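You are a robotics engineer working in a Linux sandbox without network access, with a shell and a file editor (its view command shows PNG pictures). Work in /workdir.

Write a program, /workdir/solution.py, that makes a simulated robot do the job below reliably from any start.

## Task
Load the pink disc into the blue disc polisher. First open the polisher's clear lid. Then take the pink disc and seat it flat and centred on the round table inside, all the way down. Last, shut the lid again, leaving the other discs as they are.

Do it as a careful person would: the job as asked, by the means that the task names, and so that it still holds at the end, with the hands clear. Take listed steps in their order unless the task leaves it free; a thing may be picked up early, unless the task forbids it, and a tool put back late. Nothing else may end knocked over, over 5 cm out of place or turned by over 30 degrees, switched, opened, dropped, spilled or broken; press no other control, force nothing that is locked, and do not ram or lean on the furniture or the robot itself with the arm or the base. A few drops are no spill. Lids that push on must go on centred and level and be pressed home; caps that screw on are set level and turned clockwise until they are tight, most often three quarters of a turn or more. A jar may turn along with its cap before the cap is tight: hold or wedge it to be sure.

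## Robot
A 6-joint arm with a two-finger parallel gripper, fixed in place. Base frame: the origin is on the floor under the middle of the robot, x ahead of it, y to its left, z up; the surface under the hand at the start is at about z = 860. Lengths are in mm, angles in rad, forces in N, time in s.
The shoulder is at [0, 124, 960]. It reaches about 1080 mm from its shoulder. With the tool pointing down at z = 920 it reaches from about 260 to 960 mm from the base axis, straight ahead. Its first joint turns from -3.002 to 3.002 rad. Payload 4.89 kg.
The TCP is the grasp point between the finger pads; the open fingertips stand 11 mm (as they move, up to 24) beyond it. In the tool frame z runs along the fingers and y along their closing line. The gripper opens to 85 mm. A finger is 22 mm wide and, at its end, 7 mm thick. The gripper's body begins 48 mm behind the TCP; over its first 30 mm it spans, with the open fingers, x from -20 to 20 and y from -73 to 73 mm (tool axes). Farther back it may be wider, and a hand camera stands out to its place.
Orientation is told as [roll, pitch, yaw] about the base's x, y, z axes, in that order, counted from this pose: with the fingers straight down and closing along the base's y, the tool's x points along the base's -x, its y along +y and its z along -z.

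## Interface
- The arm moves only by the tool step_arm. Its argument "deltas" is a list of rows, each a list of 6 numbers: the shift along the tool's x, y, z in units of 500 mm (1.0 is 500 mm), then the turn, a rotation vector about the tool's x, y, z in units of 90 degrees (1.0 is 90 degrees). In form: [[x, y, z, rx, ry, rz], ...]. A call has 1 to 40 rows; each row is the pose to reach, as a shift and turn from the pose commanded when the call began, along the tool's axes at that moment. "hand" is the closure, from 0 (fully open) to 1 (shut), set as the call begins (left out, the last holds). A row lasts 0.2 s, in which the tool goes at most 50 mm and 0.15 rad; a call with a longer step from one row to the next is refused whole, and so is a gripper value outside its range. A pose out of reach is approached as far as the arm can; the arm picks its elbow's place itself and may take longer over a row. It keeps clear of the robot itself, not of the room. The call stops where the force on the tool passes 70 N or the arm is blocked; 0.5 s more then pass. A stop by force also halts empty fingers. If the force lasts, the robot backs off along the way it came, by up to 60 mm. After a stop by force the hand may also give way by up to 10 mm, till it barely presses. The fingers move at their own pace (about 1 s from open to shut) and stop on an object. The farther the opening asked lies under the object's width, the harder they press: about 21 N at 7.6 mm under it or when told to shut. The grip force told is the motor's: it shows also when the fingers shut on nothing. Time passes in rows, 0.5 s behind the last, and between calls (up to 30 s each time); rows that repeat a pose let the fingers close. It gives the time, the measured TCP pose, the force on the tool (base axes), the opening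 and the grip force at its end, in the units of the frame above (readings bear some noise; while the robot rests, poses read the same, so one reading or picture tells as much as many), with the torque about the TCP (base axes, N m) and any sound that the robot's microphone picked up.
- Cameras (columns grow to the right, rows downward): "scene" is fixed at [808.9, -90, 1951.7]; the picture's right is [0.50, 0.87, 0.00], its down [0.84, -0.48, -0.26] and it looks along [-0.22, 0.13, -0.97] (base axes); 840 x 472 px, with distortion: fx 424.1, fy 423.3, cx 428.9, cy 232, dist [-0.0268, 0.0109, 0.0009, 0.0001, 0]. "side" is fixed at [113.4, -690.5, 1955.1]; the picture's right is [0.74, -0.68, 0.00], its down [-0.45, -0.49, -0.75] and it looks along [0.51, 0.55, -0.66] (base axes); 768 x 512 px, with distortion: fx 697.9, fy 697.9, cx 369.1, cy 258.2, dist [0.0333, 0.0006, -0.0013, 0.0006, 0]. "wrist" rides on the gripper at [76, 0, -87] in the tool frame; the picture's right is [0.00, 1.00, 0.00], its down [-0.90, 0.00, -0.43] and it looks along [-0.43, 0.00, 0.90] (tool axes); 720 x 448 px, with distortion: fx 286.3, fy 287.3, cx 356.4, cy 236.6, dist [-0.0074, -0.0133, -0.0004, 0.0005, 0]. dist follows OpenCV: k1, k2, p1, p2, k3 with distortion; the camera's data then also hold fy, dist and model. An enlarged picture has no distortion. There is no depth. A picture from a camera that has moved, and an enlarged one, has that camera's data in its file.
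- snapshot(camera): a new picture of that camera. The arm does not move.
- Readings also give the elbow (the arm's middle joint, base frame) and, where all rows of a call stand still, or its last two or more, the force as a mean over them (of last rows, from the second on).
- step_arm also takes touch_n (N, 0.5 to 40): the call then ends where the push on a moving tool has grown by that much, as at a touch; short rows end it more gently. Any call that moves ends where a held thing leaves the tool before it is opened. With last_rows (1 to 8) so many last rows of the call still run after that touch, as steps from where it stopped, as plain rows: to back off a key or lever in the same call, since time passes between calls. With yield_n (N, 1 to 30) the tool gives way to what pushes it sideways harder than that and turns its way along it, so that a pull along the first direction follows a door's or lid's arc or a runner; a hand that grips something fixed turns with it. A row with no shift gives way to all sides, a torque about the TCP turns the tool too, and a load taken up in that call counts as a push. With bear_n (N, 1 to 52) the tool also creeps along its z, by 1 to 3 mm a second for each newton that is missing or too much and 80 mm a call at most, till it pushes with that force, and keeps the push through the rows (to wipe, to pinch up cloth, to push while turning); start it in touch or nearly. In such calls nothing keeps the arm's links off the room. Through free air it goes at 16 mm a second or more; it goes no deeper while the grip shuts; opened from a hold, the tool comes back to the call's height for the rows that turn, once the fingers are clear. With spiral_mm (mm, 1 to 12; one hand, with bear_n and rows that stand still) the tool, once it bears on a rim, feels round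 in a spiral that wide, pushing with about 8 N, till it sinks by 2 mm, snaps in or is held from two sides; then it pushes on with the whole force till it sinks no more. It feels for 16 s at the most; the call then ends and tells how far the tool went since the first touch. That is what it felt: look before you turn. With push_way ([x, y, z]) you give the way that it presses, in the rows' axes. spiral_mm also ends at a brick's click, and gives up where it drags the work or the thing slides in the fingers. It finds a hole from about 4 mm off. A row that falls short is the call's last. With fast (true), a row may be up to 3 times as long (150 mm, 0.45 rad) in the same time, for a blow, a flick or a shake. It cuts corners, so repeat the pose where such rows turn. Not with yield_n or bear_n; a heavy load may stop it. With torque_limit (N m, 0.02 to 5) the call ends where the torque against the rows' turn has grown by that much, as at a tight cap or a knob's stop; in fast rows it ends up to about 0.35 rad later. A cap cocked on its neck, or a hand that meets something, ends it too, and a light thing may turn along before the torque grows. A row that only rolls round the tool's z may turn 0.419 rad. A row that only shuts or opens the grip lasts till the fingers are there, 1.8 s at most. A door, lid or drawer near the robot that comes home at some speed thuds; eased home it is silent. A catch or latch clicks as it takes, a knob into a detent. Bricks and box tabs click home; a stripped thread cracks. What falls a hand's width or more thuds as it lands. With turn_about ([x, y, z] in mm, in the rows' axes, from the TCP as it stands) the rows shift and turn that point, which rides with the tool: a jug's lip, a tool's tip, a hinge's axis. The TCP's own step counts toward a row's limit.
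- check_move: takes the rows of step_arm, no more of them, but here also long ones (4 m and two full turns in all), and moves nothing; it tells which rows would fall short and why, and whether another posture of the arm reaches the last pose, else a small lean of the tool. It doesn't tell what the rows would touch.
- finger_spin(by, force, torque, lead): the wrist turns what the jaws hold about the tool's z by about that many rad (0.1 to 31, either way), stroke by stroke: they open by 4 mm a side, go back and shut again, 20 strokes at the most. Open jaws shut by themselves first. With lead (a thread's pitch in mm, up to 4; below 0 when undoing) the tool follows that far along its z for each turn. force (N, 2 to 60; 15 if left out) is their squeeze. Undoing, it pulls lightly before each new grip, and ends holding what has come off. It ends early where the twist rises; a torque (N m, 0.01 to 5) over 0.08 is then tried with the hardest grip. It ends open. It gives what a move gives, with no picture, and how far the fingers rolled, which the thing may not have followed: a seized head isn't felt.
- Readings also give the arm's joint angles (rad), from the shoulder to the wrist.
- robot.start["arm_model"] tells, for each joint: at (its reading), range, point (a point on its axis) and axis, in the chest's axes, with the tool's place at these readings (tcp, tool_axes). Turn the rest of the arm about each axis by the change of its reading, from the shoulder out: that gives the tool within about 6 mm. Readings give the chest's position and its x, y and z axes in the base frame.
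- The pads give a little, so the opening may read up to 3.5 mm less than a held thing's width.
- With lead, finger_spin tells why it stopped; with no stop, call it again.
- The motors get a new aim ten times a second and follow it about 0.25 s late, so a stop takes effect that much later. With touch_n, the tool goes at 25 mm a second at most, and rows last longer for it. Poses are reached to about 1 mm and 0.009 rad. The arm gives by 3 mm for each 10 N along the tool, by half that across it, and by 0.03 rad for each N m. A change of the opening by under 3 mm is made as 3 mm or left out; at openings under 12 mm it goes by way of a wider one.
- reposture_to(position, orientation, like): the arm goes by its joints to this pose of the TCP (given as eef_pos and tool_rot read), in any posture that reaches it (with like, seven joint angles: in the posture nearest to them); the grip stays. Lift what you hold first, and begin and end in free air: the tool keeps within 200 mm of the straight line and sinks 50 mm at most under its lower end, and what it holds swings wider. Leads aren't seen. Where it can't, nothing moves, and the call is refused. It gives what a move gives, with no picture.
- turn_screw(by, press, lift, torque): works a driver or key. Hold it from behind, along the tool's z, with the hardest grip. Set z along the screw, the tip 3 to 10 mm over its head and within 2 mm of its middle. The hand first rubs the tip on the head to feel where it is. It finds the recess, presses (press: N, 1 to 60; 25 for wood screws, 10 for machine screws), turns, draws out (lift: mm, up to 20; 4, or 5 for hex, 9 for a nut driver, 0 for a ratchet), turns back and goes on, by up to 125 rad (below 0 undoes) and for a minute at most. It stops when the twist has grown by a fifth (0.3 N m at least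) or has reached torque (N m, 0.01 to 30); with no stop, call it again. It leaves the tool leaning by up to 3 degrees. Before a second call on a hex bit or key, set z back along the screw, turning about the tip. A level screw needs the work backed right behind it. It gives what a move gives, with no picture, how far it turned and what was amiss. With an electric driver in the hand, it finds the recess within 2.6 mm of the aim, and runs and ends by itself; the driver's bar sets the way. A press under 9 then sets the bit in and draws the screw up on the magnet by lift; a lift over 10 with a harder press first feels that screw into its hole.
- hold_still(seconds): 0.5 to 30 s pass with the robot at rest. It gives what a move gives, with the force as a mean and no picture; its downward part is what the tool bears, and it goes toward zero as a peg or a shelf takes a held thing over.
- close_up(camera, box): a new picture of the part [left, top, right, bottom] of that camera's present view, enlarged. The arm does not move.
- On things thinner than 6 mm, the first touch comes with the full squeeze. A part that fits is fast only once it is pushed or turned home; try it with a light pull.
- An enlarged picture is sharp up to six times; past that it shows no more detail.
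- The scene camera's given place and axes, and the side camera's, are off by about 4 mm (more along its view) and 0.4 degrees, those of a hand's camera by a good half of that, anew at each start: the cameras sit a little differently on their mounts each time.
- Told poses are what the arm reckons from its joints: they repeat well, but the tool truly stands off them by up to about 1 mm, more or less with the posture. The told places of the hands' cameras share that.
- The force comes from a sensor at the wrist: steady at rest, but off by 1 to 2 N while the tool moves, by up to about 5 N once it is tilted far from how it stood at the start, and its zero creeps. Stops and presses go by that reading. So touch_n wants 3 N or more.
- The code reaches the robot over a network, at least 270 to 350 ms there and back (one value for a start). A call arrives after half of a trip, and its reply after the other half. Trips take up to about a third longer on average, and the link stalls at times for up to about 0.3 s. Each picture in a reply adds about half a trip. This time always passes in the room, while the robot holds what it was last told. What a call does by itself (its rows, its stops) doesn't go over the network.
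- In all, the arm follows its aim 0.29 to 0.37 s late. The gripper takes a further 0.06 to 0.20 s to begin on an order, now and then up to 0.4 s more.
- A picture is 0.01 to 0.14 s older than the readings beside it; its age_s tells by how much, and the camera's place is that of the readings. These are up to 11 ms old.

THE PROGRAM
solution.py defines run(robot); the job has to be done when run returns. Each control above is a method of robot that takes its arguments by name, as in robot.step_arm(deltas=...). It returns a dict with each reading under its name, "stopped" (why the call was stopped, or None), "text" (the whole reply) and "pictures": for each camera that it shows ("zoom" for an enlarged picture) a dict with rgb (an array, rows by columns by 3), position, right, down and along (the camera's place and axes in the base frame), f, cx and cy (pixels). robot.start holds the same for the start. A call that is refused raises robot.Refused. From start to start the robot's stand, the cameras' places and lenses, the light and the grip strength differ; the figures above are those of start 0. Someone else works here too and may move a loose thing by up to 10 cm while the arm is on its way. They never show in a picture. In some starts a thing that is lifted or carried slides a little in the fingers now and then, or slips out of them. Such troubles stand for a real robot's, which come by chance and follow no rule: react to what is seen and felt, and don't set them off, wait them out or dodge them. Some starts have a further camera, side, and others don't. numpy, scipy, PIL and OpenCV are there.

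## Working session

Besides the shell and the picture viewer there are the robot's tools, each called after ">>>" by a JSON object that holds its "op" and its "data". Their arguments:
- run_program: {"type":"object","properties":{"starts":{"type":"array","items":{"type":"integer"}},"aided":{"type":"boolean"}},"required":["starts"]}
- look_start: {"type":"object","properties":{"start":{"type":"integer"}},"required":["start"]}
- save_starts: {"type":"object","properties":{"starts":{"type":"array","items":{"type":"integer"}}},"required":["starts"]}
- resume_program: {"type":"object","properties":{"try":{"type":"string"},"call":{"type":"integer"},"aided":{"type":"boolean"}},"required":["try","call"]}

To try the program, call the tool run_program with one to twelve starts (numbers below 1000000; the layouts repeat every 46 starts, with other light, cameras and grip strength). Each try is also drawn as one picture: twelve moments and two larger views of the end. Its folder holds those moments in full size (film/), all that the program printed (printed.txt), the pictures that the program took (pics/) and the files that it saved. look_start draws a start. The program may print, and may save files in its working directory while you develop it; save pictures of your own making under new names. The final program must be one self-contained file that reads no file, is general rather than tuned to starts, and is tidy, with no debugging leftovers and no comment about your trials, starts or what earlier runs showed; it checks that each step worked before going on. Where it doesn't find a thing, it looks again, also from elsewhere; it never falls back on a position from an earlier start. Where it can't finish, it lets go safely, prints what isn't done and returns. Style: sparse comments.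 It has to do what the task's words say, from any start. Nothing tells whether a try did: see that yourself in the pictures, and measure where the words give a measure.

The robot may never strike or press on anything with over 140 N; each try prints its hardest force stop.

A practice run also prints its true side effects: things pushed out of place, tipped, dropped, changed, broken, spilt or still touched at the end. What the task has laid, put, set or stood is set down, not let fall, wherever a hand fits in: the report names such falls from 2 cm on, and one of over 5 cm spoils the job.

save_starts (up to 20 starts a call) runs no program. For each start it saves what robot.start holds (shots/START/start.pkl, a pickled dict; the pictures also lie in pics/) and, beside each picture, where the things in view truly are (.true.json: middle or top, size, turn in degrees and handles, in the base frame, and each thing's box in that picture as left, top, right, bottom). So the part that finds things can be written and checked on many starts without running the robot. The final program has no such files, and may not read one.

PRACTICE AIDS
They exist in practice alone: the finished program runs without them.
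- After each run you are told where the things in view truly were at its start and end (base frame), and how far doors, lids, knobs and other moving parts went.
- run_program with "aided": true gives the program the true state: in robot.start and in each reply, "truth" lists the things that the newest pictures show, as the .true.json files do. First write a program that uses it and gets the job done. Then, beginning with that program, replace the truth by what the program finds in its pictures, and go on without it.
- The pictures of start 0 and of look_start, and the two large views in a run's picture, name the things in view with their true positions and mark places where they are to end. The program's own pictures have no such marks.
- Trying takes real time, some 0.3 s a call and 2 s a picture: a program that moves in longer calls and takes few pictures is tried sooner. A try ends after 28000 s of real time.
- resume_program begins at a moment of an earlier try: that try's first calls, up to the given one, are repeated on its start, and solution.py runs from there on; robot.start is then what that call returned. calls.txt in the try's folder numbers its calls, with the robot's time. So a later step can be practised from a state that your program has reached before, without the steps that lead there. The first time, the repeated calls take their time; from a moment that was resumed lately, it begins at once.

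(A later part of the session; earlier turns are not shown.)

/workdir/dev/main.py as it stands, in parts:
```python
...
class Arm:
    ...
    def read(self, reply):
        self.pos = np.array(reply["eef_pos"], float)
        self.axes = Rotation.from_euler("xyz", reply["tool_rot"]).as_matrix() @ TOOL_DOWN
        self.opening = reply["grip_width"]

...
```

```bash
cd /workdir; sed -n 420,810p dev/main.py
```

```text
    # ---- finding the polisher

    def place_polisher(self, table, back):
        self.table, self.back = np.r_[table[:2], TABLE_Z], level(back)
        self.left = np.cross(UP, self.back)

    def overviews(self):
        yield from self.robot.start["pictures"].values()
        for bearing in (0, 45, -45):
            out = tilted(np.array([1.0, 0, 0]), np.array([0, 1.0, 0]), bearing)
            self.arm.travel(500 * out + UP * (TRAVEL_Z + 130), tool_axes(-UP, -out), opening=85)
            yield self.robot.snapshot(camera="scene")["pictures"]["scene"]
            yield self.arm.picture()

    def view_polisher(self, middle, back):
        """Look from opposite sides; the mean of two views is free of the hand camera's error."""
        centred = False
        for turn in (-1, 1, -1, 1, -1):
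            side = turn * np.cross(UP, back)
            pose = np.r_[middle[:2], TRAVEL_Z] - 36 * side, tool_axes(-UP, side)
            if not self.arm.reaches(pose):
                return False
            self.arm.travel(*pose, opening=85)
            found = measure_polisher(self.arm.picture(), middle)
            if found is None:
                return False
            shift = np.linalg.norm((found[0] - middle)[:2])
            if centred and shift < 18:
                back = unit(back + found[1])
                self.place_polisher((middle + found[0]) / 2 - BODY_MIDDLE * back, back)
                return True
            (middle, back), centred = found, shift < 30
        return False

    def find_polisher(self):
        for pic in self.overviews():
            rough = spot_polisher(pic)
            if rough is not None and self.view_polisher(*rough):
                return
        raise Trouble("the polisher was not found")

    def measure_table(self):
        """Views from opposite sides give the table's middle and the hand camera's own error."""
        arm, looks = self.arm, []
        for side in (self.left, -self.left):
            axes = tool_axes(-UP, side)
            clear = self.table - 60 * self.back + 190 * UP, axes
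            arm.move(clear, (self.table + 125 * UP - (CAMERA_OUT - 30) * side, axes))
            pic = arm.picture()
            arm.move(clear)
            patch = patch_near(pic, "yellow", self.table, 110, least=3000)
            if patch is None:
                raise Trouble("the table is not in sight")
            looks.append((pic["tool"], *outline(pic, patch)))

        def residuals(p):
            return np.concatenate([overhang((eye + axes @ p[2:], planes), np.r_[p[:2], TABLE_Z], UP, TABLE_RADIUS)
                                   for axes, eye, planes in looks])

        fit = least_squares(residuals, np.r_[self.table[:2], 0, 0, 0], loss="soft_l1", f_scale=0.5)
        if np.median(abs(fit.fun)) > 1.2 or np.linalg.norm(fit.x[2:]) > 14:
            raise Trouble("the table could not be measured")
        self.place_polisher(fit.x, self.back)
        arm.camera_error = arm.camera_error + fit.x[2:]

    def look_inside(self, colour, opening=None):
        """A picture of the table or of the disc lying flat on it, and that thing's middle; else None.

        If it is farther off than the recess allows, the polisher has been moved."""
        radius, height, play = (TABLE_RADIUS, 0, 4) if colour == "yellow" else (LABEL_RADIUS, DISC_THICKNESS, 12)
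        guess, corner = self.table, self.left - self.back
        for side in (corner, corner, -self.back, self.left):
            self.arm.move((guess + 217 * UP, tool_axes(-UP, side)), opening=opening)
            pic = self.arm.picture()
            patch = patch_near(pic, colour, guess, 170, least=1500, gap=11)
            if patch is None:
                continue
            seen = at_height(pic, patch.mean(0), TABLE_Z)
            centre = fit_lying(outline(pic, patch), seen + height * UP, radius)
            if np.linalg.norm(seen - guess) > 20:
                guess = seen
            elif centre is not None:
                break
        else:
            return None
        if np.linalg.norm((centre - self.table)[:2]) > play:
            key = patch_near(pic, "green", centre, 160, least=60)
            if key is None:
                raise Trouble("the polisher has been moved")
            spoke = level(at_height(pic, key.mean(0), KEY_Z) - centre)
            self.place_polisher(centre, tilted(spoke, np.cross(spoke, UP), KEY_BEARING))
        return pic, centre

    # ---- the lid

    def at_bar(self, angle, away=0.0):
        """The hand on the lid's bar, which rolls in the pads. Its sideways lean saves reach."""
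        swing = Rotation.from_rotvec(np.radians(angle) * self.left)
        bar = (self.table + HINGE[0] * self.back + HINGE[1] * UP
               + swing.apply((BAR[0] - HINGE[0]) * self.back + (BAR[1] - HINGE[1]) * UP))
        fingers = tilted(tilted(self.back, -UP, 55 + 0.37 * angle), -self.left, 28)
        return bar - (14 + away) * fingers, tool_axes(fingers, self.left)

    def before_lid(self):
        pos, axes = self.at_bar(self.lid_angle, 45)
        return np.r_[(pos - 130 * self.back)[:2], max(pos[2], TRAVEL_Z - 40)], axes

    def angle_in_hand(self):
        spoke = self.arm.pos + 14 * self.arm.axes[:, 2] - self.table - HINGE[0] * self.back - HINGE[1] * UP
        shut = np.arctan2(BAR[1] - HINGE[1], HINGE[0] - BAR[0])
        return max(np.degrees(np.arctan2(spoke[2], -spoke @ self.back) - shut), 0)

    def has_bar(self):
        return 5 < self.arm.opening < 11.5

    def leave_bar(self, angle):
        self.arm.grip(21, bearing=True)
        self.arm.move(self.at_bar(angle, 45), mm=10)

    def take_bar(self):
        arm = self.arm
        arm.move(self.before_lid(), self.at_bar(self.lid_angle, 45), opening=21)
        for angle in self.lid_angle + np.array([0, 3, -4, -8] if self.lid_angle > 8 else [0]):
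            arm.move(self.at_bar(angle, 40))
            if not arm.feel(self.at_bar(angle), mm=5, touch=6):
                arm.grip(4, bearing=True)
                if self.has_bar():
                    self.lid_angle = angle
                    return
            self.leave_bar(angle)
        arm.move(self.before_lid())
        raise Trouble("the lid's handle could not be gripped")

    def turn_lid(self, end, tolerance):
        arm = self.arm
        self.take_bar()
        angles = np.linspace(self.lid_angle, max(end, 3), int(abs(end - self.lid_angle) / 3) + 2)[1:]
        if arm.attempt(*map(self.at_bar, angles), bearing=True) and end == 0:
            arm.attempt(self.at_bar(0), self.at_bar(-3), mm=0.8, touch=6, bearing=True)
        held, self.lid_angle = self.has_bar(), self.angle_in_hand()
        self.leave_bar(self.lid_angle)
        arm.move(self.before_lid())
        if not held or abs(self.lid_angle - end) > tolerance:
            raise Trouble("the lid did not follow the hand")

    def open_lid(self):
        if self.lid_angle < 5:
            self.find_polisher()
        if self.lid_angle < LID_OPEN - 6:
            self.turn_lid(LID_OPEN, 6)
        self.measure_table()

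    def shut_lid(self):
        if self.lid_angle > LID_OPEN - 6 and self.look_inside("pink") is None:
            raise Trouble("the pink disc is no longer seen on the table")
        self.turn_lid(0, 2)

    # ---- taking the disc

    def search_disc(self):
        """Rough poses of pink discs, seen from the bench's front."""
        for across, ahead, lower, pitch in ((-220, -300, 0, 10), (-220, -330, 80, 45), (-50, -380, 0, 10),
                                            (-380, -380, 0, 10), (150, -280, 0, 10)):
            pose = (np.r_[(self.table + across * self.left + ahead * self.back)[:2], TRAVEL_Z - lower],
                    tool_axes(tilted(-UP, self.back, pitch), -self.back))
            if not self.arm.reaches(pose):
                continue
            self.arm.travel(*pose, opening=24)
            pic = self.arm.picture()
            for patch in blobs(colour_mask(pic, "pink"), 400):
                near = at_height(pic, patch.mean(0), RACK_TOP_Z + 60)
                if np.linalg.norm(near[:2]) > 1100:
                    continue
                centre, normal, quality = fit_standing([outline(pic, patch)], near, -self.back)
                if quality > 0.3 and np.linalg.norm(centre - near) < 110:
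                    yield centre, normal

    def grasp_lean(self, centre, normal):
        """The least sideways lean of the fingers that brings the disc's faces within reach, or None."""
        if abs(normal[2]) > 0.7:
            return None
        outwards = centre + 4 * level(centre)
        depth = RIM_GRIPS[0] if has_tipped(normal) else DEEP_GRIP
        for lean in np.sign(np.cross(UP, normal) @ centre) * np.array([0, 15, 30]):
            if self.arm.reaches(*close_views(outwards, normal, lean), *grasp_path(outwards, normal, lean, depth)):
                return lean
        return None

    def locate_disc(self, centre, normal):
        """The disc's pose from two close views, the last just before the grasp; None if unsure."""
        views = []
        for _ in range(6):
            lean = self.grasp_lean(centre, normal)
            if lean is None:
                return None
            self.arm.move(close_views(centre, normal, lean)[len(views)])
            pic = self.arm.picture()
            patch = patch_near(pic, "pink", centre, 150)
            if patch is None:
                return None
            views.append(outline(pic, patch))
            guess = centre
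            centre, normal, quality = fit_standing(views, guess, normal)
            if quality < 0.35 or np.linalg.norm(centre - guess) > 15:
                views = []
            elif len(views) == 2:
                return centre - normal * DISC_THICKNESS / 2, normal, lean
        return None

    def holds_disc(self):
        return 0.5 < self.arm.opening < 2.8

    def grip_disc(self, centre, normal, lean):
        """Grip the disc by its faces. One that leans on its neighbour offers only its rim."""
        arm, depths = self.arm, RIM_GRIPS
        if not has_tipped(normal):
            # The fingers stand it upright in its slot.
            centre, depths = centre + level(normal) * normal[2] * 35, [DEEP_GRIP]
        paths = [grasp_path(centre, normal, lean, depth) for depth in depths]
        arm.move(paths[0][0], opening=24)
        for path in paths:
            if arm.feel(path[1], mm=5, touch=5) and np.linalg.norm(arm.pos - path[1][0]) > 8:
                break
            arm.grip(0)
            if self.holds_disc():
                self.grasp = path
                return True
            empty = arm.opening < 1
            arm.grip(24)
            if not empty:
                break
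        arm.move(paths[0][0], mm=15)
        return False

    def draw_disc(self):
        arm = self.arm
        _, _, half_out, high, top = self.grasp
        lifted = arm.attempt(half_out, mm=12) and self.holds_disc() and arm.attempt(high, top, mm=25)
        if not self.holds_disc():
            arm.grip(24)
            arm.attempt(high, top, mm=15)
            return False
        if not lifted:
            raise Trouble("the pink disc could not be drawn out")
        return True

    def take_disc(self):
        for centre, normal in self.search_disc():
            found = self.locate_disc(centre, normal)
            if found is not None:
                return self.grip_disc(*found) and self.draw_disc()
        raise Trouble("the pink disc was not found")

    # ---- laying the disc in

    def lay_disc(self):
        """Stand the disc on the table, tip it, and let it down on the lower finger.

        The hand cannot lie level in the recess, but one finger fits into a corner of it."""
        arm = self.arm
        if self.look_inside("yellow") is None:
            raise Trouble("the table is not in sight")
        inward = unit(self.back + self.left)
        side = np.cross(UP, inward)

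        def fingers(pitch):
            return tilted(inward, -UP, pitch)

        def by_rim(forward, height, pitch, length):
            rim = self.table + forward * inward + height * UP
            return rim - length * fingers(pitch), tool_axes(fingers(pitch), side)

        def by_finger(forward, height, pitch, opening):
            axes = tool_axes(fingers(pitch), side)
            tip = self.table + forward * inward + height * UP
            return tip - fingertip(opening) * axes[:, 2] + opening / 2 * axes[:, 1], axes

        # The disc may have slid in the fingers: the touch tells how far it stands out.
        longest = 2 * DISC_RADIUS + fingertip(0)
        arm.move(by_rim(10, 4, 90, longest))
        if not (arm.feel(by_rim(10, -15, 90, DEEP_GRIP + DISC_RADIUS), mm=2, touch=4) and self.holds_disc()):
            raise Trouble("the pink disc was not felt on the table")
        length = arm.pos[2] - TABLE_Z

        landing, pitch = 55.5, 45.0
        tipping = [by_rim(10 + (landing - 10) * k, 3, 90 + (pitch - 90) * k, length)
                   for k in np.linspace(0, 1, 11)]
        arm.attempt(*tipping, by_rim(landing, 1.2, pitch, length))
        arm.grip(8)

        def under_rim(slope, pitch, overlap, opening):
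            tip = (np.array([landing, 0]) + 2 * DISC_RADIUS * tilted(np.array([-1, 0]), np.array([0, 1]), slope)
                   + overlap * tilted(np.array([1, 0]), np.array([0, -1]), pitch))
            return by_finger(*tip, pitch, opening)

        overlap = min(14.0, longest - length)
        arm.move(under_rim(pitch - 2, pitch, overlap, 8), mm=5)
        arm.grip(32)
        arm.move(under_rim(25, 47, overlap, 32), under_rim(15, 50, overlap, 32),
                 by_finger(-57, 9, 58, 32), by_finger(-59.7, 3.5, 72, 32), mm=4)
        arm.move(by_finger(-66, 3.5, 72, 32), mm=2)
        arm.move(by_finger(-72, 30, 72, 32), by_rim(0, 0, 90, 125))

    def disc_offset(self):
        """How far the disc lies from the table's middle; None unless it lies flat on it."""
        seen = self.look_inside("pink", opening=32)
        if seen is None:
            return None
        pic, centre = seen
        return fit_offset(self.arm.close_up(project(pic, centre), 80), centre)

    def nudge_disc(self, offset):
        """From the nearest corner of the recess, push the disc to the middle with the shut fingers' side.

        Each push goes a little higher, until one clears the table's rim but not yet the disc."""
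        arm = self.arm
        corners = [unit(a * self.back + b * self.left) for a in (1, -1) for b in (1, -1)]
        corner = max(corners, key=lambda c: c @ offset)
        axes = tool_axes(tilted(-UP, corner, 25), -corner * np.sign(corner @ self.back))
        inner_edge = fingertip(0) * axes[:, 2] - FINGER_WIDTH / 2 * tilted(corner, UP, 25)

        def at(radius, height):
            return self.table + radius * corner + height * UP - inner_edge, axes

        radius = start = np.clip(DISC_RADIUS + offset @ corner + 3, 66, 69)
        arm.move(at(30, 90), at(start, 25), opening=0)
        for height in (-2.4, -0.8, -0.2, 0.4, 1.0, 1.6):
            arm.feel(at(radius, height), mm=3, touch=4)
            arm.attempt(at(DISC_RADIUS, height), mm=0.5, touch=3, bearing=True)
            reached = (arm.pos + inner_edge - self.table) @ corner
            if reached < DISC_RADIUS + 1.2:
                break
            radius = reached + 1
        arm.move(at(start, 3), mm=2)
        arm.move(at(start, 30), at(30, 90))

    def load_disc(self):
        offset = self.disc_offset() if self.disc_taken else None
        if offset is None:
            if not any(self.take_disc() for _ in range(6)):
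                raise Trouble("the pink disc could not be taken")
            self.disc_taken = True
            self.lay_disc()
            offset = self.disc_offset()
        for _ in range(3):
            if offset is None or np.linalg.norm(offset) < CENTRED:
                break
            self.nudge_disc(offset)
            offset = self.disc_offset()
        if offset is None:
            raise Trouble("the pink disc does not lie flat on the table")
        if np.linalg.norm(offset) > TOLERATED:
            raise Trouble("the pink disc lies off the table's middle")

    def let_go(self):
        """Put a held disc back where it came from, open the hand and draw it clear."""
        arm = self.arm
        if self.grasp is not None and self.holds_disc():
            _, (pos, axes), _, high, top = self.grasp
            if np.linalg.norm((arm.pos - pos)[:2]) > 60:
                arm.attempt((np.r_[arm.pos[:2], LIFT_Z], arm.axes), top)
            arm.attempt(high)
            arm.feel((pos - 3 * UP, axes), mm=3, touch=4)
        arm.grip(max(arm.opening, 24))
        if arm.pos[2] < TRAVEL_Z - 60:
            arm.attempt((arm.pos - 45 * arm.axes[:, 2], arm.axes), mm=10)
            arm.attempt((np.r_[arm.pos[:2], max(arm.pos[2], TRAVEL_Z - 60)], arm.axes))


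def run(robot):
    job = Job(robot)
    steps = [("open the lid", job.open_lid), ("seat the pink disc", job.load_disc), ("shut the lid", job.shut_lid)]
    for index, (_, step) in enumerate(steps):
        for _ in range(3):
            try:
                step()
                break
            except (Trouble, robot.Refused) as trouble:
                reason = str(trouble)
                job.let_go()
        else:
            print(f"Not done: {', '.join(name for name, _ in steps[index:])} ({reason}).")
            return
```

```bash
cd /workdir; cp dev/main.py solution.py; python -c "import ast;ast.parse(open('solution.py').read())"; grep -n "open(\|truth\|print(" solution.py; cat dev/hook.py
```

```text
802:            print(f"Not done: {', '.join(name for name, _ in steps[index:])} ({reason}).")


# ---- development hook
import builtins as _b, inspect as _i, pickle as _pk
np.set_printoptions(precision=1, suppress=True, linewidth=200)
def _log(*a):
    with open('log.txt','a') as f: _b.print(*a,file=f)
class _Proxy:
    def __init__(s,r): s.r=r; s.start=r.start; s.Refused=r.Refused; s.n=0
    def __getattr__(s,name):
        def call(**kw):
            rep=getattr(s.r,name)(**kw); s.n+=1
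            who=[f.function for f in _i.stack()[1:6] if f.function not in('attempt','feel','close_up','move','grip','travel','picture','reaches','wrapped')][0]
            if name=='step_arm':
                _log(s.n,who,rep['t'],np.array(rep['eef_pos']),'f',np.array(rep['force']),'w',rep['grip_width'],'q6',rep['joint angles'][-1],(rep['stopped'] or '')[:70],[l for l in rep['text'].split('\n') if 'sound' in l or 'hear' in l or 'short' in l] or '')
            elif name=='check_move':
                if 'every row' not in rep['text']: _log(s.n,who,rep['text'][:300])
            elif 'truth' in rep and rep['truth']:
                _log(s.n,who,'truth',[(t['centre'],t.get('tilt'),t.get('yaw')) for t in rep['truth'] if t['name']=='disc'][:1],[t['now'] for t in rep['truth'] if t['name']=='disc polisher lid'])
            return rep
        return call
def _wrap(f,name,extra=None):
    def wrapped(*a,**k):
        r=f(*a,**k); _log('   >>',name,r,extra(a[0]) if extra else ''); return r
    return wrapped
fit_standing=_wrap(fit_standing,'fit_standing'); measure_polisher=_wrap(measure_polisher,'measure_polisher')
Job.measure_table=_wrap(Job.measure_table,'measure_table',lambda j:(j.table,j.arm.camera_error))
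Job.view_polisher=_wrap(Job.view_polisher,'view_polisher',lambda j:(j.table,np.degrees(np.arctan2(j.back[1],j.back[0])) if j.back is not None else 0))
for _n in ('disc_offset','grip_disc','draw_disc','lay_disc','take_bar','let_go','grasp_lean'): setattr(Job,_n,_wrap(getattr(Job,_n),_n))
for _n in ('turn_lid',): setattr(Job,_n,_wrap(getattr(Job,_n),_n,lambda j:j.lid_angle))
_ti=Trouble.__init__
def _tinit(s,*a): _ti(s,*a); _log('   !! Trouble',*a)
Trouble.__init__=_tinit
fit_lying=_wrap(fit_lying,'fit_lying')
_run=run
def run(robot): _run(_Proxy(robot))
```

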